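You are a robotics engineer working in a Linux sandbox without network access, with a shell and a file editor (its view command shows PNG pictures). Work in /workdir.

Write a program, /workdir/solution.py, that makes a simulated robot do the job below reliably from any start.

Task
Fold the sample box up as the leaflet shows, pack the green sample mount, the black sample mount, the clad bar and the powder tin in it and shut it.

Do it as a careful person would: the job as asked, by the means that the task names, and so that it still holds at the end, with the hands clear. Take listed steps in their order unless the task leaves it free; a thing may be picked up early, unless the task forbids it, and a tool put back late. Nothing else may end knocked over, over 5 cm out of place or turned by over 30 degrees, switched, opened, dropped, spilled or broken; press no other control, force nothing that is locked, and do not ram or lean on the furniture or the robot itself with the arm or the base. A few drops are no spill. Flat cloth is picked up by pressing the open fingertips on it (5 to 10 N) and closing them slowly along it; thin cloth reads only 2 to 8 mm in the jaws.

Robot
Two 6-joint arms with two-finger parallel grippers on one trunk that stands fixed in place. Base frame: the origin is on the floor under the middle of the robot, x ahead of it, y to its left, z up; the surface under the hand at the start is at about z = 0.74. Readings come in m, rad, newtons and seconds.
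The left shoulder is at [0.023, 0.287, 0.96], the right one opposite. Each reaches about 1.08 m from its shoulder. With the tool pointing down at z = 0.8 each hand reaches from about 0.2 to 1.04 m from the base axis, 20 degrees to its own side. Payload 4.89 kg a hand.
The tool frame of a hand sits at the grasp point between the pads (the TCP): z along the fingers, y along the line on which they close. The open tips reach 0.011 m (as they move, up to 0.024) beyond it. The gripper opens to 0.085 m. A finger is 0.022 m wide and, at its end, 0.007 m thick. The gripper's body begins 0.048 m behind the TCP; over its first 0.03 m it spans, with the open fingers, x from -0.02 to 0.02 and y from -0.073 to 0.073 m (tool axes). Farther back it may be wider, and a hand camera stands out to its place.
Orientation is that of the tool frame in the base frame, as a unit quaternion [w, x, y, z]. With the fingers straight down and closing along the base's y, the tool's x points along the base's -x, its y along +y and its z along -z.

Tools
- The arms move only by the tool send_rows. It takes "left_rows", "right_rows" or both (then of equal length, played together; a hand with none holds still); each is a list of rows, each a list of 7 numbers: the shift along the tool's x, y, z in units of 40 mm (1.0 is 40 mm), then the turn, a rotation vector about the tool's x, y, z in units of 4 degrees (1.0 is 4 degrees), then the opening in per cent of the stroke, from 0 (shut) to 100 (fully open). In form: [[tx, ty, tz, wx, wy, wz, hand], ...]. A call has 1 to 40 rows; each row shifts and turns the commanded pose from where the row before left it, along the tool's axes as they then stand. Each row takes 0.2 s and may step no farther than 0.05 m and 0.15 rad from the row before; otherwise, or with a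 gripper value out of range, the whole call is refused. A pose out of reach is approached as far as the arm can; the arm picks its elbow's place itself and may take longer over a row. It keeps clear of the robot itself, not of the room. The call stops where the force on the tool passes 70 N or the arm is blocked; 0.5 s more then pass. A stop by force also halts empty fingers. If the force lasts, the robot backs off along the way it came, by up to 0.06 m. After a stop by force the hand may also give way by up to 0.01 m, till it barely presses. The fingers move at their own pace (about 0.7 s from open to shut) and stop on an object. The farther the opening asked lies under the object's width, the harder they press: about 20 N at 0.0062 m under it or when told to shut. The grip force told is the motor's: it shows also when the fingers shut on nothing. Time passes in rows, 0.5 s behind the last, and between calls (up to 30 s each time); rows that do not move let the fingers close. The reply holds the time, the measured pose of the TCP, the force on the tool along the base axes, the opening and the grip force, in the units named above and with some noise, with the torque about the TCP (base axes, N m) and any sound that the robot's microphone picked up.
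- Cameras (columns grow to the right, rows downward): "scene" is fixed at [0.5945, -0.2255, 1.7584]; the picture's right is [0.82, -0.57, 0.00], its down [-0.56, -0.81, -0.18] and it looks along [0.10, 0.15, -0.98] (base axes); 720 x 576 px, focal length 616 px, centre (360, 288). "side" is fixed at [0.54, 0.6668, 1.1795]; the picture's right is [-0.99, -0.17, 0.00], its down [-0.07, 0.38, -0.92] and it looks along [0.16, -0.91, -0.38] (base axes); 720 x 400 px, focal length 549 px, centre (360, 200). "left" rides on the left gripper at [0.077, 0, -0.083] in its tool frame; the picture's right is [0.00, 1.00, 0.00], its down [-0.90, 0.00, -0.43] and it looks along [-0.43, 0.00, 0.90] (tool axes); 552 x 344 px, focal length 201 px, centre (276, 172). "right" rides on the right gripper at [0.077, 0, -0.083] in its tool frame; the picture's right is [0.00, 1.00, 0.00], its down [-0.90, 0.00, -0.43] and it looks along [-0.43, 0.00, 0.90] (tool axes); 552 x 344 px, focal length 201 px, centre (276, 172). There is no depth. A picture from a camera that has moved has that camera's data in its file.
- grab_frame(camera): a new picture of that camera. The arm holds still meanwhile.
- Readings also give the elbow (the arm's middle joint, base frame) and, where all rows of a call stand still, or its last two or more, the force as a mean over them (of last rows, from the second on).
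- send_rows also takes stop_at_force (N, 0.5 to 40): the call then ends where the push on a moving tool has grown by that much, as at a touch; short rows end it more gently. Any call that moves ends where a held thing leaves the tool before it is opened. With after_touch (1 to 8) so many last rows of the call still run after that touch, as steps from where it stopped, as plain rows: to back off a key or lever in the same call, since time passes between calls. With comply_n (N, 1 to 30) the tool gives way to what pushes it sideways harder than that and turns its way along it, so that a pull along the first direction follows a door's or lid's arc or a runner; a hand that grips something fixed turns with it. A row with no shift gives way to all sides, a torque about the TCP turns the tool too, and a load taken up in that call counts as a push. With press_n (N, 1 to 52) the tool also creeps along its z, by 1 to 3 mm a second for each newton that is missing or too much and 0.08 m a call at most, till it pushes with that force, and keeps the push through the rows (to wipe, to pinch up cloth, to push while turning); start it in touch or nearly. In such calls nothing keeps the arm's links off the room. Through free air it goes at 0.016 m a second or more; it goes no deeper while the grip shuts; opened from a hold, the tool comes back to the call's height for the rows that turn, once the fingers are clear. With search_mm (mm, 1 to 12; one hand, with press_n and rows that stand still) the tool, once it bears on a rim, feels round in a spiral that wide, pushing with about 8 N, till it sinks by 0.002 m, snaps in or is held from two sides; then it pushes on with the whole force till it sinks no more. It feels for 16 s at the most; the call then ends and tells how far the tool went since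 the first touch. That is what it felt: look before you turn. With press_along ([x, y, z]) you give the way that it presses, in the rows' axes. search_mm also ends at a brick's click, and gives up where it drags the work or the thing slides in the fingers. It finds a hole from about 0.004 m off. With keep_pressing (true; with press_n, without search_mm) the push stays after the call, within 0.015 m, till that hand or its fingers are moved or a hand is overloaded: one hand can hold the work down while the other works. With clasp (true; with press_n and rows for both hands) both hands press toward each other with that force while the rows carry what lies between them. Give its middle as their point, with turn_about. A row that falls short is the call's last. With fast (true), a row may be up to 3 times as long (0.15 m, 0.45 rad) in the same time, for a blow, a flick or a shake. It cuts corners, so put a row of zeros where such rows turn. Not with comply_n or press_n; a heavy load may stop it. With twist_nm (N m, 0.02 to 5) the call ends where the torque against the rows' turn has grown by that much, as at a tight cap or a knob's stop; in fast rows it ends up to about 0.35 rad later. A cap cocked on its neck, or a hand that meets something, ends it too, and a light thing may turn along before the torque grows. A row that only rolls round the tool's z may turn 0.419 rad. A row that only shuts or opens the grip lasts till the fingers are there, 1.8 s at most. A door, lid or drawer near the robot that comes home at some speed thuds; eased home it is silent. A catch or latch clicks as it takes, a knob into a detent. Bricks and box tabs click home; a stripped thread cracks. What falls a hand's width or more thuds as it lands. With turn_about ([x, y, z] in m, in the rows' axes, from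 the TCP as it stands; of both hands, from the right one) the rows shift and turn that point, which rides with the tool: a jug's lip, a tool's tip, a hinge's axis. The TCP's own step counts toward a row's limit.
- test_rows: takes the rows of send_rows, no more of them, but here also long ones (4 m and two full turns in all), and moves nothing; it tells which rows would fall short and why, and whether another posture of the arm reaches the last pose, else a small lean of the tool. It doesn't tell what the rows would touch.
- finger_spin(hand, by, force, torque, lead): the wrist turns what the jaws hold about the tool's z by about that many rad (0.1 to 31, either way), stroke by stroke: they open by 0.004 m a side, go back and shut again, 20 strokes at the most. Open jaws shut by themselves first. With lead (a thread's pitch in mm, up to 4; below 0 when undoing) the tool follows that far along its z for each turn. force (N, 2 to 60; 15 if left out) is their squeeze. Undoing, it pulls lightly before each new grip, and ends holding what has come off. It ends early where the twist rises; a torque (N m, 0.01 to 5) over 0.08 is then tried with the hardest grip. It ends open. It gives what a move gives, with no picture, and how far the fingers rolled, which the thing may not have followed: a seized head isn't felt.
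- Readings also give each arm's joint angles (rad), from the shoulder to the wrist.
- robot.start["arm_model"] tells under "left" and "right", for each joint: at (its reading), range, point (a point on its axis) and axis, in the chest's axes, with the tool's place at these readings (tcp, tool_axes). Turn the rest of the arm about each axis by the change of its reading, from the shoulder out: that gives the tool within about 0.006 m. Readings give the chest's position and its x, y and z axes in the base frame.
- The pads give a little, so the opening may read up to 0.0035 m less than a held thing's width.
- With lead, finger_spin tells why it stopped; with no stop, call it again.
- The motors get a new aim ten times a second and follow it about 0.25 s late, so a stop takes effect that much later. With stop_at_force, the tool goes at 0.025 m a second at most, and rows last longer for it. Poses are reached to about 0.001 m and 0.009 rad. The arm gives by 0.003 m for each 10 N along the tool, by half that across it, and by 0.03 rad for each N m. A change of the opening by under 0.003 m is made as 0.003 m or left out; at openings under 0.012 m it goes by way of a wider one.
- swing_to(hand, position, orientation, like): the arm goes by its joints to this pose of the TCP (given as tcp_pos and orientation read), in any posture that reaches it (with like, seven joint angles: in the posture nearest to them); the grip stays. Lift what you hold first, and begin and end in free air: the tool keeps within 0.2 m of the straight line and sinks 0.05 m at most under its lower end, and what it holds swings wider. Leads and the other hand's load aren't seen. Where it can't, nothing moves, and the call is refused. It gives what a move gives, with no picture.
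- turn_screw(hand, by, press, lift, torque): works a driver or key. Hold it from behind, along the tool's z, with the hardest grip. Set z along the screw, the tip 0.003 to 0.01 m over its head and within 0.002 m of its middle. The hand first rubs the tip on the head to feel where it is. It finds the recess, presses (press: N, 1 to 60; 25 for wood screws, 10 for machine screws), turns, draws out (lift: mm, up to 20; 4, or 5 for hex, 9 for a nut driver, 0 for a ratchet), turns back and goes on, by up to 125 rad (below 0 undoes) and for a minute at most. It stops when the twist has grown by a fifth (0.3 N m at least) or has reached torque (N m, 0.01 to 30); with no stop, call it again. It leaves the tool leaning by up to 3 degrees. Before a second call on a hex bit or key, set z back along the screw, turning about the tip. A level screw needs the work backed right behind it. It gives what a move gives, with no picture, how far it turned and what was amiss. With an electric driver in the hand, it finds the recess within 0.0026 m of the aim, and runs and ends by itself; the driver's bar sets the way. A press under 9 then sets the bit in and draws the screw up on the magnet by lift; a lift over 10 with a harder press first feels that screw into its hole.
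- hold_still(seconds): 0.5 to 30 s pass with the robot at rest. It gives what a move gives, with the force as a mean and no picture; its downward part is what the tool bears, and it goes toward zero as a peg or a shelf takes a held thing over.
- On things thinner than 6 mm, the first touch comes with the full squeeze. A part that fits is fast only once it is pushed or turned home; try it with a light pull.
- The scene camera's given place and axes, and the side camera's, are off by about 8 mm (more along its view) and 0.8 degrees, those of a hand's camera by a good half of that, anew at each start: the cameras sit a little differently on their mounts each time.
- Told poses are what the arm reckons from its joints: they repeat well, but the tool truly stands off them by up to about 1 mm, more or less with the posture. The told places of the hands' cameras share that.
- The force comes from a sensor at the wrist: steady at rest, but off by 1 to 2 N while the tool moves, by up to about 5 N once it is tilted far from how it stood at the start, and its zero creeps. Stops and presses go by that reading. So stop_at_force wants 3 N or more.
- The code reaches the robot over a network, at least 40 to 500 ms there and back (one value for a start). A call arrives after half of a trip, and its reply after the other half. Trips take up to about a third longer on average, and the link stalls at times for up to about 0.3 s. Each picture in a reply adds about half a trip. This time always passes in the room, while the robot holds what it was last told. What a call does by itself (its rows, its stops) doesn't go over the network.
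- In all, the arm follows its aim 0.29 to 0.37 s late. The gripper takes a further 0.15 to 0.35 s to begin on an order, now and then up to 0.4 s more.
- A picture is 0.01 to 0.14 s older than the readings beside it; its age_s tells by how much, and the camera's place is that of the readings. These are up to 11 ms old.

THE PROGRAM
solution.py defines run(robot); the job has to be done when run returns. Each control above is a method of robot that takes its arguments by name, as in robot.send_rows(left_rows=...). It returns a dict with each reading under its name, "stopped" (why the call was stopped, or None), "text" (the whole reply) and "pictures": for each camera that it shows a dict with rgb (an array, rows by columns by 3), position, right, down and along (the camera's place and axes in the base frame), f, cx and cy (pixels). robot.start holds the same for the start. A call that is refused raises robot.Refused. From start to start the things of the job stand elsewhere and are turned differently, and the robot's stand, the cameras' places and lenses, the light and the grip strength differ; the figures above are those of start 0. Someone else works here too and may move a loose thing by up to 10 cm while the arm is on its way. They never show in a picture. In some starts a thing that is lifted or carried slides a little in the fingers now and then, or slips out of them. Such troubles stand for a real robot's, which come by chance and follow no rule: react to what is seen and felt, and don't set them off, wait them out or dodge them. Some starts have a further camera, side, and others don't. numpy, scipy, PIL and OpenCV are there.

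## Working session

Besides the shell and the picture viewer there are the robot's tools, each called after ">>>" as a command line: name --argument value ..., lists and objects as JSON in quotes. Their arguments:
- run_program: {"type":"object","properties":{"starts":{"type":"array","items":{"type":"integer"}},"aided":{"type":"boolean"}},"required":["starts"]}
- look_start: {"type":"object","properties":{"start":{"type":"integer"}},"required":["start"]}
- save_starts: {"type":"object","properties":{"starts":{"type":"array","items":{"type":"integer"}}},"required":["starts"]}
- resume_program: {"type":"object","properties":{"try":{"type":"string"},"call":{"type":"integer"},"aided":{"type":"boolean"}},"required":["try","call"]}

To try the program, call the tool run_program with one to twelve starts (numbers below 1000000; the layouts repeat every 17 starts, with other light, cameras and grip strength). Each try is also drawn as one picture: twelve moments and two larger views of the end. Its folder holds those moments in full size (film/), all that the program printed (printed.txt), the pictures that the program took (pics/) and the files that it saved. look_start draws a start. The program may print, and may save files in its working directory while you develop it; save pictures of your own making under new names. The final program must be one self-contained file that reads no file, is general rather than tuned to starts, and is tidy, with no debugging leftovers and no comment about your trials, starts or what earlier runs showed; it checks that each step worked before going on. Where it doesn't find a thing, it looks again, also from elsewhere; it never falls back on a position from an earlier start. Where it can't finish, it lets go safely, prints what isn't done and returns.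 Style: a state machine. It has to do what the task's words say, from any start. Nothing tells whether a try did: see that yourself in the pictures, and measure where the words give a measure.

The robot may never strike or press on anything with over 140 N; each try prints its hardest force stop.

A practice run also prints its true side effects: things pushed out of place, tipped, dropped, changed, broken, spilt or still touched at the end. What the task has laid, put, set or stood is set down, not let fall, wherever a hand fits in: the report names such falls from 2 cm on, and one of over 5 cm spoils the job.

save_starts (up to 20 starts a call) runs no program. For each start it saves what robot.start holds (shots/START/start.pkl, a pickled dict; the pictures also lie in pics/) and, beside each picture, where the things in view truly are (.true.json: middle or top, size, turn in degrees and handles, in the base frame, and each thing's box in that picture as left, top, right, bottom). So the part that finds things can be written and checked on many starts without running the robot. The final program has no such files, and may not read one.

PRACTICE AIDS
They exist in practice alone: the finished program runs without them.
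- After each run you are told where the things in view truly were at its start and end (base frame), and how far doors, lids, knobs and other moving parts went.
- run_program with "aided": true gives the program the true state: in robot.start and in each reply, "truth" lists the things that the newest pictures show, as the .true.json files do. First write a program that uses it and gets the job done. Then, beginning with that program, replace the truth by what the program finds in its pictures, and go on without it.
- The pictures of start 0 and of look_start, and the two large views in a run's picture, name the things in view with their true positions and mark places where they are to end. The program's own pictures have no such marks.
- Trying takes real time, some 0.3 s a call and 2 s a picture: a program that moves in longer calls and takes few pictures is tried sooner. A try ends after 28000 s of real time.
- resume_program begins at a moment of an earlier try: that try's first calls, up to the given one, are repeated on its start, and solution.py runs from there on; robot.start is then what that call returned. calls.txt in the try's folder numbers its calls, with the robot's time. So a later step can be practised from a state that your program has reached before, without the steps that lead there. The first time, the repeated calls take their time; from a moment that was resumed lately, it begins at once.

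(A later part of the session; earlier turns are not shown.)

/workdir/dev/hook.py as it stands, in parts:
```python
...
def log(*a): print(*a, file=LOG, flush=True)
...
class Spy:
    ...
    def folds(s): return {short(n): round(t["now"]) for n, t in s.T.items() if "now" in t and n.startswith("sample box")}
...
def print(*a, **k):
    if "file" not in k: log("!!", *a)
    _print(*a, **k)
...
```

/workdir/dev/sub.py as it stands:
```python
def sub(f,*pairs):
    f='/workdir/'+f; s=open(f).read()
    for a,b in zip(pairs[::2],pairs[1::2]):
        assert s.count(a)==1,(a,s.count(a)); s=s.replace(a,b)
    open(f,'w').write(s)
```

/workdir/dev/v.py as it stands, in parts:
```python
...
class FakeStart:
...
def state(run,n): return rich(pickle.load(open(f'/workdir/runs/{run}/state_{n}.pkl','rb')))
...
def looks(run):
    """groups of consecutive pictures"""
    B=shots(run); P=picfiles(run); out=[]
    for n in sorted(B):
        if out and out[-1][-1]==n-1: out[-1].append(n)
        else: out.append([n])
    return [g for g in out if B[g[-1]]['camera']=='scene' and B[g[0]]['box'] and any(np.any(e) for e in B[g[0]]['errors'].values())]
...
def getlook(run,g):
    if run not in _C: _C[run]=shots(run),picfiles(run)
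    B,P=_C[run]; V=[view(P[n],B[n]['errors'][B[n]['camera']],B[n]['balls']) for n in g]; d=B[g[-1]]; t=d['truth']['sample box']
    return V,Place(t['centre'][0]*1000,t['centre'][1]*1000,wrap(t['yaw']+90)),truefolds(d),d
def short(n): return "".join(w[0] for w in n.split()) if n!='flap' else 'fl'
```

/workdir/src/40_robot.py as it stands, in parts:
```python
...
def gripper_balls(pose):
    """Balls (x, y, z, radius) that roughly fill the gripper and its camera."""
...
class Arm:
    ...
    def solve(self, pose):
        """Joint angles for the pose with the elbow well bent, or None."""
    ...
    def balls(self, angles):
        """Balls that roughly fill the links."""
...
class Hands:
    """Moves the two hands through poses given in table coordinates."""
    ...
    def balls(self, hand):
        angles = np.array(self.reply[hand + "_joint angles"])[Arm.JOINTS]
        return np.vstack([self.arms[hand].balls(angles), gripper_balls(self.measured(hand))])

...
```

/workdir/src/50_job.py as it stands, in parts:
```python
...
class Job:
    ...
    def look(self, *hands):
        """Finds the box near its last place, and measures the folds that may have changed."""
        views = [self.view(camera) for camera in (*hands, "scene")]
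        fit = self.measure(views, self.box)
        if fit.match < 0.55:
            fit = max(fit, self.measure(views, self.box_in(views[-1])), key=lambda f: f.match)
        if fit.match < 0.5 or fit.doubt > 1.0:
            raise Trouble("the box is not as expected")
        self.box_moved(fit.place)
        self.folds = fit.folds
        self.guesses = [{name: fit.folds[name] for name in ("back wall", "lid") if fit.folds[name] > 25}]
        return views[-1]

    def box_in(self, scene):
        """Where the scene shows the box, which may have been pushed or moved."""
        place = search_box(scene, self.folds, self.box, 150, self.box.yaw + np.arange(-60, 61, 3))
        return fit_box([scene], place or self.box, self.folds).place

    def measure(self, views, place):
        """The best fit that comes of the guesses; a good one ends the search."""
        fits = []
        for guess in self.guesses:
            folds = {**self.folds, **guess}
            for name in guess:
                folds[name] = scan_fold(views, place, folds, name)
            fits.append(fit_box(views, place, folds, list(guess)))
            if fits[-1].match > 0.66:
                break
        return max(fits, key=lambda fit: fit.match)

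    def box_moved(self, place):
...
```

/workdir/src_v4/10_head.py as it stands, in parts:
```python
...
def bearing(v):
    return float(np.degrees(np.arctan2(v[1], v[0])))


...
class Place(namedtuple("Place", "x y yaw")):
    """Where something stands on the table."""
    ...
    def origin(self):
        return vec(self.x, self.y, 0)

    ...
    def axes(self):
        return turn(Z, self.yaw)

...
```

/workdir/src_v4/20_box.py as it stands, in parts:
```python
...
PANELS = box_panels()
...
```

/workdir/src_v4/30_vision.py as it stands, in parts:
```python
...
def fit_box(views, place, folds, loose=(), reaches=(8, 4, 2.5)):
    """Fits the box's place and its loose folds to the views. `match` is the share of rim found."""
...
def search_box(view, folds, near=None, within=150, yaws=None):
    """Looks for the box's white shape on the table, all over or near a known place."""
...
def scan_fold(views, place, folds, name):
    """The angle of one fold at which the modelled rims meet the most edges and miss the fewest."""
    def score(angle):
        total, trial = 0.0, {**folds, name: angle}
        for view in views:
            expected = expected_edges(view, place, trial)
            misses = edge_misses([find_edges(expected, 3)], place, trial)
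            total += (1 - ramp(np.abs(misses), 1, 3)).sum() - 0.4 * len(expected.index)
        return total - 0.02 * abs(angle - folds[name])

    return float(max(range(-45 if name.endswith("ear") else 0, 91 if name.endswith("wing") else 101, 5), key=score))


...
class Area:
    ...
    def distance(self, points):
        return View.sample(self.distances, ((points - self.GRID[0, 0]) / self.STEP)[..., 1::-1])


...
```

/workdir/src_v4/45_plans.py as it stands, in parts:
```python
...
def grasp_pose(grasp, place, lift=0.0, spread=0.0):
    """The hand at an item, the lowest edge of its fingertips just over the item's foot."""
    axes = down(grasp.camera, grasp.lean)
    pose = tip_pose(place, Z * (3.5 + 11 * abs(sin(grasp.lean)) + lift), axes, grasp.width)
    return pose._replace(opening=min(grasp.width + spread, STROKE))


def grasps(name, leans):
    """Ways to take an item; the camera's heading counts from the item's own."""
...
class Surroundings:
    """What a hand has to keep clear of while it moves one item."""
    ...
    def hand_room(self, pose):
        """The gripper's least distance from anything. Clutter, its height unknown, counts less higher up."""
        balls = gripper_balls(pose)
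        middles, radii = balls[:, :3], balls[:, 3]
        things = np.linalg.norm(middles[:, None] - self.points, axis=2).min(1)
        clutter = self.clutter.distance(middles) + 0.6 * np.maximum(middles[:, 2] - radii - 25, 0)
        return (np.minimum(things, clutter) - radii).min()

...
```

```bash
cd /workdir && python3 - <<'E'
exec(open('dev/sub.py').read())
sub('src/50_job.py',
'''        """Where the scene shows the box, which may have been pushed or moved."""
        place = search_box(scene, self.folds, self.box, 150, self.box.yaw + np.arange(-60, 61, 3))
        return fit_box([scene], place or self.box, self.folds).place
''','''        """Where the scene shows the box, which may have been pushed or moved."""
        found = search_box(scene, self.folds, self.box, 150, self.box.yaw + np.arange(-60, 61, 3))
        return best(fit_box([scene], place, self.folds) for place in (self.box, found) if place).place
''',
'''            folds = {**self.folds, **guess}
            for name in guess:
                folds[name] = scan_fold(views, place, folds, name)
            fits.append(fit_box(views, place, folds, list(guess)))
            if fits[-1].match > 0.66:
                break
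        return max(fits, key=lambda fit: fit.match)
''','''            fits.append(fit_folds(views, place, {**self.folds, **guess}, list(guess)))
            if fits[-1].match > 0.68:
                break
        return best(fits)
''',
'fit = max(fit, self.measure(views, self.box_in(views[-1])), key=lambda f: f.match)','fit = best([fit, self.measure(views, self.box_in(views[-1]))])',
'if fit.match < 0.55:','if fit.match < 0.6:')
sub('src/30_vision.py',
'''    return float(max(range(-45 if name.endswith("ear") else 0, 91 if name.endswith("wing") else 101, 5), key=score))
''','''    step = 3 if name in ("back wall", "lid") else 5
    low, high = -45 if name.endswith("ear") else -2, 105 if name == "flap" else 96
    return float(max(np.arange(low + (folds[name] - low) % step, high, step), key=score))


def best(fits):
    return max(fits, key=lambda fit: fit.match)


def fit_folds(views, place, folds, loose):
    """Fits the box with its loose folds where a scan finds them or, if that is clearly better, as given."""
    given, scanned = fit_box(views, place, folds, loose), dict(folds)
    if given.match > 0.5:
        place = given.place
    for name in loose:
        scanned[name] = scan_fold(views, place, scanned, name)
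    found = fit_box(views, place, scanned, loose) if loose else given
    return given if given.match > found.match + 0.02 else found
''')
E
cat > dev/t19.py <<'E'
exec(open('/workdir/dev/v.py').read())
import re
S={short(n):n for n in PANELS}
for run in sys.argv[1:]:
    L={}
    for l in open(f'runs/{run}/log.txt'):
        m=re.match(r'   look#(\d+) match (\S+) ',l)
        if m and int(m[1]) not in L: L[int(m[1])]=(float(m[2]),re.findall(r' ([a-z]+) (-?\d+)/(\S+)',l))
    dm=[]; t0=time.time()
    for g in looks(run):
        if g[-1] not in L or not L[g[-1]][1]: continue
        g=g[-3:]; m0,ent=L[g[-1]]; V,T,F,d=getlook(run,g); names=[S[e[0]] for e in ent]
        if names==['back wall'] and g[-1]%3: continue
        if 'back wall' in names and 'lid' not in names: names.append('lid')
        f=fit_folds(V,Place(*d['box']),d['folds'],names); dm.append(f.match-m0)
        if f.match<0.68 or f.match<m0-0.03 or any(abs(f.folds[S[e[0]]]-float(e[1]))>7 for e in ent):
            print(run,g[-1],len(g),'%.2f>%.2f'%(m0,f.match),*[f"{e[0]} {e[1]}>{f.folds[S[e[0]]]:.0f}/{F[S[e[0]]]:.0f}" for e in ent],'d%.1f'%np.linalg.norm(f.place.origin-T.origin),flush=True)
    print(run,len(dm),'mean gain %.3f'%np.mean(dm),'%.0fs'%(time.time()-t0))
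E
(python3 dev/t19.py 051_start15 051_start9 051_start0 > /tmp/o1 &) ; python3 dev/t19.py 051_start3 051_start4 051_start10; sleep 25; cat /tmp/o1
```

```text
051_start3 181 3 0.80>0.79 fw 54>47/52 wt 62>60/57 iw 22>34/28 d2.3
051_start3 450 3 0.79>0.81 bw 50>49/35 l 21>23/24 fl 39>103/101 d1.1
051_start3 503 3 0.75>0.82 bw 91>90/89 l 92>93/92 fl 60>70/101 lw 85>93/87 rw 90>78/87 d0.5
051_start3 18 mean gain 0.011 85s
051_start4 530 3 0.73>0.82 bw 91>90/89 l 91>93/92 fl 57>80/96 lw 90>88/87 rw 75>88/87 d1.5
051_start4 15 mean gain 0.008 76s
051_start10 22 mean gain 0.017 104s
051_start15 193 3 0.76>0.79 fw 45>52/52 wt 58>60/57 iw 35>24/28 d0.7
051_start15 495 3 0.44>0.47 bw 43>47/38 d11.2
051_start15 519 3 0.47>0.47 bw 53>47/38 d11.1
051_start15 18 mean gain 0.032 80s
051_start9 384 3 0.65>0.65 bw 37>37/34 d1.6
051_start9 21 mean gain -0.001 98s
051_start0 444 3 0.76>0.77 bw 90>91/89 l 92>92/92 fl 60>64/99 lw 90>77/87 rw 75>78/87 d0.1
051_start0 15 mean gain 0.001 79s
```

```bash
cd /workdir && cat > dev/t20.py <<'E'
exec(open('/workdir/dev/v.py').read())
S=state('051_start9',384); H=Hands(FakeStart(9)); print(S['table'],S['items'])
name='clad bar'; others={n:p for n,p in S['items'].items() if n!=name}
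W=Surroundings(H.arms,S['table'],S['clutter'],S['box'],S['folds'],others)
for place in (Place(672,-557,32),):
  print('clutter d',S['clutter'].distance(place.origin[None]))
  for g in grasps(name,(0,12,-12,24,-24,34,-34,45,-45)):
    if g.hand!='right': continue
    P=[grasp_pose(g,place,l,18) for l in (0,75)]; a=H.arms['right'].solve(P[0])
    B=gripper_balls(P[0])
    print(tuple(g)[1:],'cam %.0f'%bearing(P[0].axes[:,0]),'room %.0f'%min(W.hand_room(p) for p in P),'hand-wall %.0f'%((B[:,1]-B[:,3]).min()-S['table'].wall),'arm-wall',None if a is None else round((H.arms['right'].balls(a)[:,1]-H.arms['right'].balls(a)[:,3]).min()-S['table'].wall))
E
python3 dev/t20.py; sed -n '/^class Area/,/^# ---.*items/p' src/30_vision.py
```

```text
Table(front=np.float64(499.0), wall=np.float64(-588.0), line=np.float64(84.0)) {'green sample mount': Place(x=np.float64(570.9761631390505), y=np.float64(-111.95272581625855), yaw=np.float64(2.7513537042317937)), 'powder tin': Place(x=np.float64(596.5), y=np.float64(-376.0), yaw=0), 'black sample mount': Place(x=np.float64(624.9139147819511), y=np.float64(-109.36063250991847), yaw=np.float64(2.7513537042317937)), 'clad bar': Place(x=np.float64(672.0), y=np.float64(-557.0), yaw=np.float64(32.0))}
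clutter d [33.6]
(28, 0, 0) cam 32 room -12 hand-wall -30 arm-wall -97
(28, 0, 12) cam 32 room -6 hand-wall -20 arm-wall -79
(28, 0, -12) cam 32 room -13 hand-wall -39 arm-wall -115
(28, 0, 24) cam 32 room -2 hand-wall -11 arm-wall -60
(28, 0, -24) cam 32 room -14 hand-wall -48 arm-wall -130
(28, 0, 34) cam 32 room 1 hand-wall -4 arm-wall -46
(28, 0, -34) cam 32 room -15 hand-wall -62 arm-wall -140
(28, 0, 45) cam 32 room 2 hand-wall 1 arm-wall -32
(28, 0, -45) cam 32 room -20 hand-wall -76 arm-wall -149
(28, 180, 0) cam -148 room -12 hand-wall -34 arm-wall -97
(28, 180, 12) cam -148 room -13 hand-wall -45 arm-wall -115
(28, 180, -12) cam -148 room -6 hand-wall -20 arm-wall -79
(28, 180, 24) cam -148 room -14 hand-wall -55 arm-wall -130
(28, 180, -24) cam -148 room -2 hand-wall -11 arm-wall -60
(28, 180, 34) cam -148 room -17 hand-wall -62 arm-wall -140
(28, 180, -34) cam -148 room 1 hand-wall -4 arm-wall -46
(28, 180, 45) cam -148 room -24 hand-wall -76 arm-wall -149
(28, 180, -45) cam -148 room 2 hand-wall 1 arm-wall -32
(60, 90, 0) cam 122 room -8 hand-wall -16 arm-wall -97
(60, 90, 12) cam 122 room -0 hand-wall -5 arm-wall -60
(60, 90, -12) cam 122 room -11 hand-wall -40 arm-wall -137
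(60, 90, 24) cam 122 room 2 hand-wall 2 arm-wall -25
(60, 90, -24) cam 122 room -13 hand-wall -69 arm-wall -178
(60, 90, 34) cam 122 room 4 hand-wall 4 arm-wall 1
(60, 90, -34) cam 122 room -15 hand-wall -92 arm-wall -211
(60, 90, 45) cam 122 room 6 hand-wall 6 arm-wall 26
(60, 90, -45) cam 122 room -22 hand-wall -113 arm-wall -247
(60, 270, 0) cam -58 room -8 hand-wall -58 arm-wall -97
(60, 270, 12) cam -58 room -11 hand-wall -76 arm-wall -137
(60, 270, -12) cam -58 room -0 hand-wall -38 arm-wall -60
(60, 270, 24) cam -58 room -13 hand-wall -90 arm-wall -178
(60, 270, -24) cam -58 room 2 hand-wall -15 arm-wall -25
(60, 270, 34) cam -58 room -19 hand-wall -99 arm-wall -212
(60, 270, -34) cam -58 room 4 hand-wall 4 arm-wall 1
(60, 270, 45) cam -58 room -24 hand-wall -113 arm-wall -247
(60, 270, -45) cam -58 room 6 hand-wall 6 arm-wall 26
class Area:
    """A part of the table top, which tells how far points are from it."""

    STEP = 3.0
    GRID = table_grid(STEP, 0, (250, 1300), (-900, 500))

    def __init__(self, mask):
        self.distances = self.STEP * cv2.distanceTransform(1 - mask.astype(np.uint8), cv2.DIST_L2, 5)

    @classmethod
    def within(cls, outlines):
        return cls(fill(cls.GRID.shape[:2], [((o - cls.GRID[0, 0]) / cls.STEP)[:, 1::-1] for o in outlines]))

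    def distance(self, points):
        return View.sample(self.distances, ((points - self.GRID[0, 0]) / self.STEP)[..., 1::-1])


def opened(mask, width):
    return cv2.morphologyEx(mask.astype(np.uint8), cv2.MORPH_OPEN, np.ones((width, width), np.uint8)) > 0


Table = namedtuple("Table", "front wall line")


def find_table(view, box):
    """How far the wood reaches to the front and to the wall, and the yellow line left of the box."""
    grid = Area.GRID
    seen = view.shows(grid)
    wood = opened((view.at(view.colours["wood"], grid) > 0.5) & seen, 9)
    rows, columns = np.flatnonzero(wood.sum(1) > 25), np.flatnonzero(wood.sum(0) > 25)
    if not len(rows) or not len(columns):
        return None
    yellow = (view.at(view.colours["yellow"], grid) > 0.5) & seen & (grid[..., 1] > box.y)
    line = np.flatnonzero(yellow[rows[0]:rows[0] + 130].sum(0) > 20)
    return Table(grid[rows[0], 0, 0], grid[0, columns[0], 1], grid[0, line[0], 1] if len(line) else np.inf)


def find_clutter(view, table, box, folds, items):
    """Where things that are no part of the job stand, or hide the table."""
    grid = Area.GRID
    ours = [view.pixels(o) for o in folded_outlines(box, folds)]
    ours += [cv2.convexHull(view.pixels(item_points(name, place, 4)).astype(np.float32))[:, 0]
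             for name, place in items.items()]
    ours = cv2.dilate(fill(view.rgb.shape[:2], ours), np.ones((5, 5), np.uint8)).astype(np.float32)
    bare = view.at(view.colours["wood"] + ours, grid) > 0.5
    return Area(opened(~bare & view.shows(grid) & (grid[..., 0] > table.front), 8))


# ---------------------------------------------------------------- the things to pack

Item = namedtuple("Item", "length width height mirror colour bright_middle slot")
ITEMS = {
    "green sample mount": Item(40, 40, 20, 0, "green", True, (-24, 34)),
    "black sample mount": Item(40, 40, 20, 0, "grey", True, (30, 34)),
    "clad bar": Item(60, 28, 18, 0, "grey", False, (32, -33)),
    "powder tin": Item(47, 47, 24, 16, "blue", True, (-23, -33)),
}


def item_rim(item, yaw):
    """Points round the item's footprint, about its middle, and the outward normals there."""
    if item.length == item.width:
        normals = np.array([heading(angle) for angle in range(0, 360, 15)])
        return normals * item.width / 2, normals
    rim = [(s * X * item.length / 2 + t * Y * item.width, s * X)
           for s in (1, -1) for t in np.linspace(-0.35, 0.35, 5)]
    rim += [(s * Y * item.width / 2 + t * X * item.length, s * Y)
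            for s in (1, -1) for t in np.linspace(-0.42, 0.42, 8)]
    return np.array(rim).transpose(1, 0, 2) @ turn(Z, yaw).T


def item_points(name, place, margin=0.0):
    """Points on the side of an item, at its foot, half way up and at its top."""
    rim, normals = item_rim(ITEMS[name], place.yaw)
    return np.vstack([place.origin + rim + margin * normals + Z * ITEMS[name].height * t for t in (0, 0.5, 1)])


class ItemFinder:
    """Finds the items in a view: on wood by their colours, and on card, which is grey too, by outline."""

    def __init__(self, view, box, folds):
        self.view, self.box, self.folds, colours = view, box, folds, view.colours
        card = fill(view.rgb.shape[:2], [view.pixels(o) for o in folded_outlines(box, folds)])
        self.card = cv2.dilate(card, np.ones((5, 5), np.uint8)).astype(np.float32)
        self.thing = np.clip(colours["grey"] * (1 - self.card) + colours["green"] + colours["blue"], 0, 1)
        self.light = np.log(colours["light"])
        self.lively = ramp(np.abs(self.light - cv2.blur(self.light, (7, 7))), 0.02, 0.08)

    def shows(self, name, place):
        """Whether the item's top would be in plain sight there."""
        rim, normals = item_rim(ITEMS[name], place.yaw)
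        return self.in_sight(place.origin + rim + 4 * normals + Z * ITEMS[name].height).all()

    def in_sight(self, points):
        return self.view.shows(points) & (card_between(self.box, self.folds, self.view.eye, points) == 0)

    def scores(self, item, middles, yaw):
        """How well the item would fit the picture at each of these places."""
        view = self.view
        rim, normals = item_rim(item, yaw)
        top = middles[:, None] + rim + Z * item.height
        facing = np.einsum("mnk,nk->mn", view.eye - top, normals) > 0
        edge = top - Z * (item.height - item.mirror) * facing[..., None]
        seen = view.shows(edge)
        share = seen / np.maximum(seen.sum(1, keepdims=True), 0.75 * len(rim))
        contrast = sum(view.at(self.thing, edge - gap * normals) - view.at(self.thing, edge + gap * normals)
                       for gap in (2, 4.5)) / 2
        across = np.array([view.at(self.light, edge + gap * normals) for gap in (-3, -1.5, 0, 1.5, 3)])
        steps = ramp(np.abs(across[2:] - across[:-2]), 0.04, 0.13)
        outline = 0.8 * steps.max(0) + 0.2 * steps[1]
        face = middles[:, None] + rim[::2] * 0.45 + Z * item.height
        on_card = (view.at(self.card, edge).mean(1) > 0.2) * ramp(view.at(self.lively, face).mean(1), 0.1, 0.3)
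        weakest = np.sort(np.where(seen, contrast, 0.5), 1)[:, :6].mean(1)
        shape = np.maximum(0.75 * (contrast * share).sum(1) + 0.25 * weakest,
                           on_card * ramp((outline * share).sum(1), 0.55, 1.0))
        own = view.at(view.colours[item.colour], top - 3.5 * normals).mean(1)
        middle = view.at(view.colours["light"], middles[:, None] + rim[::4] / 5 + Z * item.height).mean(1)
        bright = ramp(middle, 0.85, 1.15)
        return np.minimum(own / 0.6, 1) * shape * (0.7 + 0.3 * bright if item.bright_middle else 1 - 0.1 * bright)

    def best(self, item, middles, yaws):
        scores = np.array([self.scores(item, middles, yaw) for yaw in yaws])
        i, j = np.unravel_index(scores.argmax(), scores.shape)
        return middles[j], yaws[i], scores[i, j]

    def locate(self, name, spots):
        """The best place for the item near any of the spots, and its score."""
        item = ITEMS[name]
        is_round = item.length == item.width
        middle, yaw, score = self.best(item, spots, [0] if is_round else np.arange(0, 180, 10.0))
        for step in (1.5, 0.5):
            middle, yaw, score = self.best(item, spots_round(middle, 3 * step, step),
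                                           [0] if is_round else yaw + 2 * step * np.arange(-3, 4))
        return Place(middle[0], middle[1], yaw), score

    def near(self, name, place):
        """Where the item is, if it is about where it was taken to be."""
        found, score = self.locate(name, spots_round(place, 9, 3))
        return found if score > 0.42 else None

    def search(self, names, spots):
        """Those of the items that stand at any of the spots, no two of them in one."""
        view, ring = self.view, np.array([heading(angle) for angle in range(0, 360, 45)])
        spots = spots[self.in_sight(spots + 18 * Z)]
        spots = spots[view.at(self.thing + self.card * self.lively, spots[:, None] + 13 * ring + 20 * Z).mean(1) > 0.35]
        spots = spots[view.at(self.thing, spots[:, None] + 50 * ring + 10 * Z).mean(1) < 0.6]
        found = {}
        while len(spots):
            located = {name: self.locate(name, spots) for name in names if name not in found}
            located = {name: fit for name, fit in located.items() if fit[1] > 0.48}
            if not located:
                break
            name = max(located, key=lambda n: located[n][1] + (ITEMS[n].colour != "grey"))
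            found[name] = located[name][0]
            spots = spots[np.linalg.norm(spots - found[name].origin, axis=1) > 30]
        return found
```

```bash
cd /workdir && ls && wc -l src/* && ls runs | tail -20 && cat dev/build.py && cat dev/hook.py
```

```text
dev
pics
runs
shots
solution.py
src
src_v1
src_v2
src_v3
src_v4
start0
truth_summary.py
   86 src/10_head.py
  105 src/20_box.py
  457 src/30_vision.py
  251 src/40_robot.py
  126 src/45_plans.py
  809 src/50_job.py
 1834 total
046_start2
046_start24
046_start26
046_start4
046_start5
047_start40
047_start41
047_start44
047_start45
047_start46
047_start50
048_start25
049_start25
050_start25
051_start0
051_start10
051_start15
051_start3
051_start4
051_start9
# build.py [final] | [stop=STATE] [from=runs/xxx:CALL]
import sys,glob,base64,zlib,pickle,re
A=dict(a.split('=',1) if '=' in a else (a,1) for a in sys.argv[1:])
s=''.join(open(f).read().rstrip('\n')+'\n\n' for f in sorted(glob.glob('/workdir/src/*.py'))).rstrip('\n')+'\n'
if 'final' not in A:
    st='';c0=0;first={}
    if 'from' in A:
        r,c0=A['from'].split(':'); st=base64.b64encode(zlib.compress(open(f'/workdir/runs/{r}/state_{c0}.pkl','rb').read())).decode()
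        m=pickle.load(open('/workdir/shots/0/start.pkl','rb'))
    s+=f"\nSTOP={A.get('stop','')!r}\nCALL0={c0}\nSTATE={st!r}\nCHEAT={'cheat' in A}\n"+open('/workdir/dev/hook.py').read()
open('/workdir/solution.py','w').write(s); compile(s,'solution.py','exec')


# ================= development hook (not part of the final program)
import pickle, time, traceback, base64
np.set_printoptions(precision=1, suppress=True, linewidth=200)
LOG = open("log.txt", "w"); SHOTS = open("shots.pkl", "wb")
def log(*a): print(*a, file=LOG, flush=True)
def short(n): return "".join(w[0] for w in n.replace("sample box ", "").replace("lid wing","wing").split()) if n not in ("flap", "sample box flap") else "fl"
class Spy:
    def __init__(s, r): s.r, s.start, s.Refused, s.n, s.job, s.T, s.seen = r, r.start, r.Refused, CALL0, None, {}, {}
    def __getattr__(s, name):
        def call(**k):
            rep = getattr(s.r, name)(**k); s.n += 1; J = s.job
            for t in rep.get("truth") or []: s.T[t["name"]] = t
            if name == "grab_frame":
                pickle.dump(dict(n=s.n, camera=k["camera"], balls=np.vstack([J.hands.balls(h) for h in HANDS]), truth=dict(s.T), box=J.box and tuple(J.box), folds=dict(J.folds), errors=J.errors), SHOTS); SHOTS.flush()
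                return rep
            J.hands.reply = rep; box = J.box or TABLE; msg = f"#{s.n} {rep['clock']:.0f}s " + ("wait" if name == "hold_still" else "".join(o[0] for o in k if "rows" not in o))
            for h in HANDS:
                f = box.axes.T @ J.hands.force(h)
                if h + "_rows" in k or name == "hold_still":
                    msg += f" |{h[0]} {box.from_table(J.hands.tip(h))} e{box.axes.T @ (J.hands.measured(h).point - J.hands.aim[h].point)} F{f.round().astype(int)} o{J.hands.opening(h):.1f}".replace("  ", " ").replace("[ ", "[")
                elif np.abs(f).max() > 4: msg += f" |{h[0]} F{f.round().astype(int)}"
            extra = [l[:70] for l in rep["text"].split("\n") if not l.startswith(("left_", "right_", "chest", "clock", "left joints", "right joints"))]
            log(msg, *extra, s.changes()); return rep
        return call
    def folds(s): return {short(n): round(t["now"]) for n, t in s.T.items() if "now" in t and n.startswith("sample box")}
    def changes(s):
        now = s.folds(); new = {k: v for k, v in now.items() if abs(s.seen.get(k, 0) - v) > 1}; s.seen.update(new)
        return " ".join(f"{k}:{v}" for k, v in new.items())
    def miss(s, place):
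        t = s.T.get("sample box")
        return "" if not t else f"miss {place.origin[:2] - np.array(t['centre'][:2]) * 1000} {(place.yaw - t['yaw']) % 180 - 90:.1f}"
class Stop(BaseException): pass
class DevJob(Job):
    def next_state(s):
        st = Job.next_state(s); spy = s.hands.robot
        log(f"== after #{spy.n} next {st} box {np.array(s.box) if s.box else None} cpu {time.process_time():.0f} true {' '.join(f'{k}:{v}' for k, v in spy.folds().items() if v)}")
        d = {k: v for k, v in s.__dict__.items() if k != "hands"}; d["aim"] = s.hands.aim; d["start"] = {k: spy.start[k] for k in ("arm_model", "chest position")}; d["T"] = spy.T
        pickle.dump(plain(d), open(f"state_{spy.n}.pkl", "wb"))
        if st and STOP and " ".join(st).startswith(STOP): raise Stop
        return st
    def measure(s, views, place):
        unsure = list(s.guesses[0]); f = Job.measure(s, views, place); spy = s.hands.robot; T = spy.folds()
        log(f"   look#{spy.n} match {f.match:.2f} doubt {f.doubt:.2f} moved {f.place.origin[:2] - place.origin[:2]} {f.place.yaw - place.yaw:.1f}", spy.miss(f.place), *[f"{short(n)} {f.folds[n]:.0f}/{T.get(short(n))}" for n in unsure])
        if CHEAT and "sample box" in spy.T:
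            folds = {n: spy.T.get("sample box " + n.replace("wing", "lid wing"), spy.T.get("sample box " + n, {})).get("now", f.folds[n]) for n in PANELS}
            t = spy.T["sample box"]; true = Place(t["centre"][0] * 1000, t["centre"][1] * 1000, wrap(t["yaw"] + 90))
            g = fit_box(views, true, folds, (), (4, 2.5)); log(f"      cheat match {g.match:.2f} doubt {g.doubt:.2f}", spy.miss(g.place))
            return Fit(g.place if np.linalg.norm(g.place.origin - true.origin) < 2.2 and abs(wrap(g.place.yaw - true.yaw)) < 1 else true, folds, 1, 0)
        return f
    def map_table(s, view, *a):
        Job.map_table(s, view, *a); T = s.hands.robot.T
        log(f"   items#{s.hands.robot.n} {view.camera}", *[f"{n[:5]} {np.array(p)}" + (f" miss {np.linalg.norm(p.origin[:2] - np.array(T[n]['centre'][:2]) * 1000):.1f}" if n in T else "") for n, p in s.items.items()])
    def carry(s, name, grasp, way, *a):
        log("   carry", name, tuple(grasp), np.array(way[-1])); return Job.carry(s, name, grasp, way, *a)
    def survey(s):
        Job.survey(s); log("   table", np.array(s.table), s.hands.robot.miss(s.box), {k: v.round(1).tolist() for k, v in s.errors.items()})
KINDS = {c.__name__: c for c in (Place, Table, Hold, Pose)}
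def plain(v):
    if type(v).__name__ in KINDS: return ("NT", type(v).__name__, [plain(x) for x in v])
    if isinstance(v, Area): return ("AREA", np.packbits(v.distances == 0))
    if type(v) is dict: return {k: plain(x) for k, x in v.items()}
    if type(v) is tuple: return ("T", [plain(x) for x in v])
    return v
def rich(v):
    if type(v) is dict: return {k: rich(x) for k, x in v.items()}
    if type(v) is tuple:
        if v[0] == "NT": return KINDS[v[1]](*map(rich, v[2]))
        if v[0] == "AREA": return Area(np.unpackbits(v[1])[:Area.GRID[..., 0].size].reshape(Area.GRID.shape[:2]))
        return tuple(map(rich, v[1]))
    return v
_print = print
def print(*a, **k):
    if "file" not in k: log("!!", *a)
    _print(*a, **k)
def run(robot):
    spy = Spy(robot)
    if STATE:
        import zlib
        d = rich(pickle.loads(zlib.decompress(base64.b64decode(STATE)))); spy.start = {**d.pop("start"), **robot.hold_still(seconds=0.5)}; spy.T = d.pop("T"); spy.n += 1
    job = spy.job = DevJob(spy)
    if STATE:
        job.hands.aim = d.pop("aim"); job.__dict__.update(d)
    try: job.run()
    except Stop: pass
    except Exception: log(traceback.format_exc()); raise
```

```bash
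cd /workdir && cat src/10_head* src/20_box*
```

```text
"""Folds the sample box, packs the two mounts, the clad bar and the powder tin, and shuts it.

Lengths are in mm and angles in degrees. "Table" coordinates are those of the robot's base, with
z = 0 on the table top. "Box" coordinates have their origin under the middle of the box's floor,
x toward the lid and y to the left of that.
"""
from collections import Counter, namedtuple
from functools import cached_property

import cv2
import numpy as np
from scipy.spatial.transform import Rotation

TABLE_TOP = np.array([0.0, 0.0, 740.0])
X, Y, Z = np.eye(3)


# ---------------------------------------------------------------- geometry

def vec(*values):
    return np.array(values, float)


def unit(v):
    return np.asarray(v, float) / np.linalg.norm(v, axis=-1, keepdims=True)


def sin(angle):
    return np.sin(np.radians(angle))


def cos(angle):
    return np.cos(np.radians(angle))


def wrap(angle):
    return (angle + 180.0) % 360.0 - 180.0


def ramp(values, low, high):
    return np.clip((values - low) / (high - low), 0, 1)


def heading(angle):
    return vec(cos(angle), sin(angle), 0)


def bearing(v):
    return float(np.degrees(np.arctan2(v[1], v[0])))


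def turn(axis, angle):
    x, y, z = unit(axis)
    k = np.array([[0, -z, y], [z, 0, -x], [-y, x, 0]])
    return np.eye(3) + sin(angle) * k + (1 - cos(angle)) * k @ k


def from_base(point):
    return np.asarray(point, float) * 1000.0 - TABLE_TOP


def inside(outline, points):
    """Which of the points lie within the polygon."""
    x, y = points[..., 0, None], points[..., 1, None]
    (x0, y0), (x1, y1) = outline[:, :2].T, np.roll(outline[:, :2], -1, 0).T
    crossing = ((y0 > y) != (y1 > y)) & (x < x0 + (y - y0) * (x1 - x0) / (y1 - y0 + 1e-9))
    return crossing.sum(-1) % 2 == 1


class Place(namedtuple("Place", "x y yaw")):
    """Where something stands on the table."""

    @property
    def origin(self):
        return vec(self.x, self.y, 0)

    @property
    def axes(self):
        return turn(Z, self.yaw)

    def to_table(self, points):
        return np.asarray(points, float) @ self.axes.T + self.origin

    def from_table(self, points):
        return (np.asarray(points, float) - self.origin) @ self.axes


# ---------------------------------------------------------------- the box

CARD = 3.0
Panel = namedtuple("Panel", "parent hinge way outline")


def mirrored(half):
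    return half + [(x, -y) for x, y in reversed(half)]


def box_panels():
    """The panels of the flat blank, each with its hinge and the way it runs from there."""
    table = {
        "floor": (None, (0, 0), (1, 0), mirrored([(-77.5, 92.5), (77.5, 92.5)])),
        "front wall": ("floor", (-76.5, 0), (-1, 0), mirrored([(-116.5, 93), (-75.5, 93)])),
        "wall top": ("front wall", (-115.5, 0), (-1, 0), mirrored([(-123.5, 89), (-114.5, 89)])),
        "inner wall": ("wall top", (-122.5, 0), (-1, 0), mirrored(
            [(-159.5, 33), (-162.5, 35), (-162.5, 66), (-159.5, 68), (-159.5, 86.5), (-121.5, 89)])),
        "back wall": ("floor", (76.5, 0), (1, 0), mirrored([(75.5, 92), (116.5, 92)])),
        "lid": ("back wall", (115.5, 0), (1, 0), mirrored([(114.5, 88), (259.7, 88)])),
        "flap": ("lid", (258.5, 0), (1, 0), mirrored([(257.5, 84.6), (290.3, 69.5)])),
    }
    wing = [(120.5, 86), (127.7, 99.7), (139.8, 110.2), (155.5, 118.3), (241, 118.3), (253.6, 86)]
    for side, s in (("left", 1), ("right", -1)):
        table[side + " side"] = ("floor", (0, 91.5 * s), (0, s), [
            (-74, 90.5 * s), (-74, 131 * s), (74, 131 * s), (74, 90.5 * s)])
        table[side + " wing"] = ("lid", (195, 87 * s), (0, s), [(x, y * s) for x, y in wing])
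        for end, e, length in (("front", -1, 50.5), ("back", 1, 47.3)):
            ear = [(72, 95), (72, 129), (73 + 0.6 * length, 129), (73 + length, 119), (73 + length, 95)]
            table[f"{side} {end} ear"] = (
                side + " side", (73 * e, 110 * s), (e, 0), [(x * e, y * s) for x, y in ear])
    return {name: Panel(parent, vec(*hinge, CARD / 2), vec(*way, 0),
                        np.array([(x, y, CARD / 2) for x, y in outline]))
            for name, (parent, hinge, way, outline) in table.items()}


PANELS = box_panels()
SLOTS = [np.array([(-72, 32 * s), (-72, 69 * s), (-67.5, 69 * s), (-67.5, 32 * s)]) for s in (1, -1)]
FLAT = dict.fromkeys(PANELS, 0.0)


def panel_frames(place, folds):
    """For each panel the rotation and shift that take it from the flat blank to the table."""
    frames = {"floor": (place.axes, place.origin)}
    for name, panel in PANELS.items():
        if panel.parent:
            axes, shift = frames[panel.parent]
            fold = turn(np.cross(panel.way, Z), folds[name])
            frames[name] = (axes @ fold, shift + axes @ (panel.hinge - fold @ panel.hinge))
    return frames


def on_blank(points):
    return np.any([inside(panel.outline, points) for panel in PANELS.values()], 0)


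def rim_points(spacing=4.0):
    """Points along the rims of the panels: panel, point, way along, way out, if at a slot, if cut."""
    rims = [(name, panel.outline[:, :2], 1) for name, panel in PANELS.items()]
    rims += [("floor", slot, -1) for slot in SLOTS]
    found = []
    for name, outline, sense in rims:
        for a, b in zip(outline, np.roll(outline, -1, 0)):
            length = np.linalg.norm(b - a)
            along = vec(*(b - a) / length, 0)
            out = np.cross(along, Z)
            if inside(outline, (a + b) / 2 + 0.3 * out[:2]) == (sense > 0):
                out = -out
            for s in np.arange(3.0 + (length - 6) % spacing / 2, length - 2.9, spacing):
                found.append((name, vec(*a, CARD / 2) + along * s, along, out, sense < 0))
    names, points, along, out, slot = map(np.array, zip(*found))
    return names, points, along, out, slot, slot | ~on_blank(points + 0.3 * out)


RIM_PANEL, RIM_POINT, RIM_ALONG, RIM_OUT, RIM_SLOT, RIM_CUT = rim_points()
RIM_INDEX = np.array([list(PANELS).index(name) for name in RIM_PANEL])


def folded_rims(place, folds):
    """The rim points on the table, and the axes of the panel that each belongs to."""
    frames = panel_frames(place, folds)
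    axes = np.array([frames[name][0] for name in PANELS])[RIM_INDEX]
    shifts = np.array([frames[name][1] for name in PANELS])[RIM_INDEX]
    return np.einsum("nij,nj->ni", axes, RIM_POINT) + shifts, axes


def card_between(place, folds, eye, points):
    """How white the card looks that hides each point from the eye; 0 where none does.

    Card is the whiter the more it faces up toward the light.
    """
    nearest, white = np.ones(len(points)), np.zeros(len(points))
    for name, (axes, shift) in panel_frames(place, folds).items():
        a, b = (eye - shift) @ axes, (points - shift) @ axes
        side = np.sign(a[2] - CARD / 2)
        s = ((1 + side) * CARD / 2 - a[2]) / (b[:, 2] - a[2] + 1e-9)
        hit = (s > 0) & (s < nearest)
        hit[hit] = inside(PANELS[name].outline, a + s[hit, None] * (b[hit] - a))
        nearest[hit], white[hit] = s[hit], whiteness(side * axes[2, 2])
    return white


def whiteness(upward):
    return 0.2 + 0.8 * ramp(upward, 0.1, 0.7)
```

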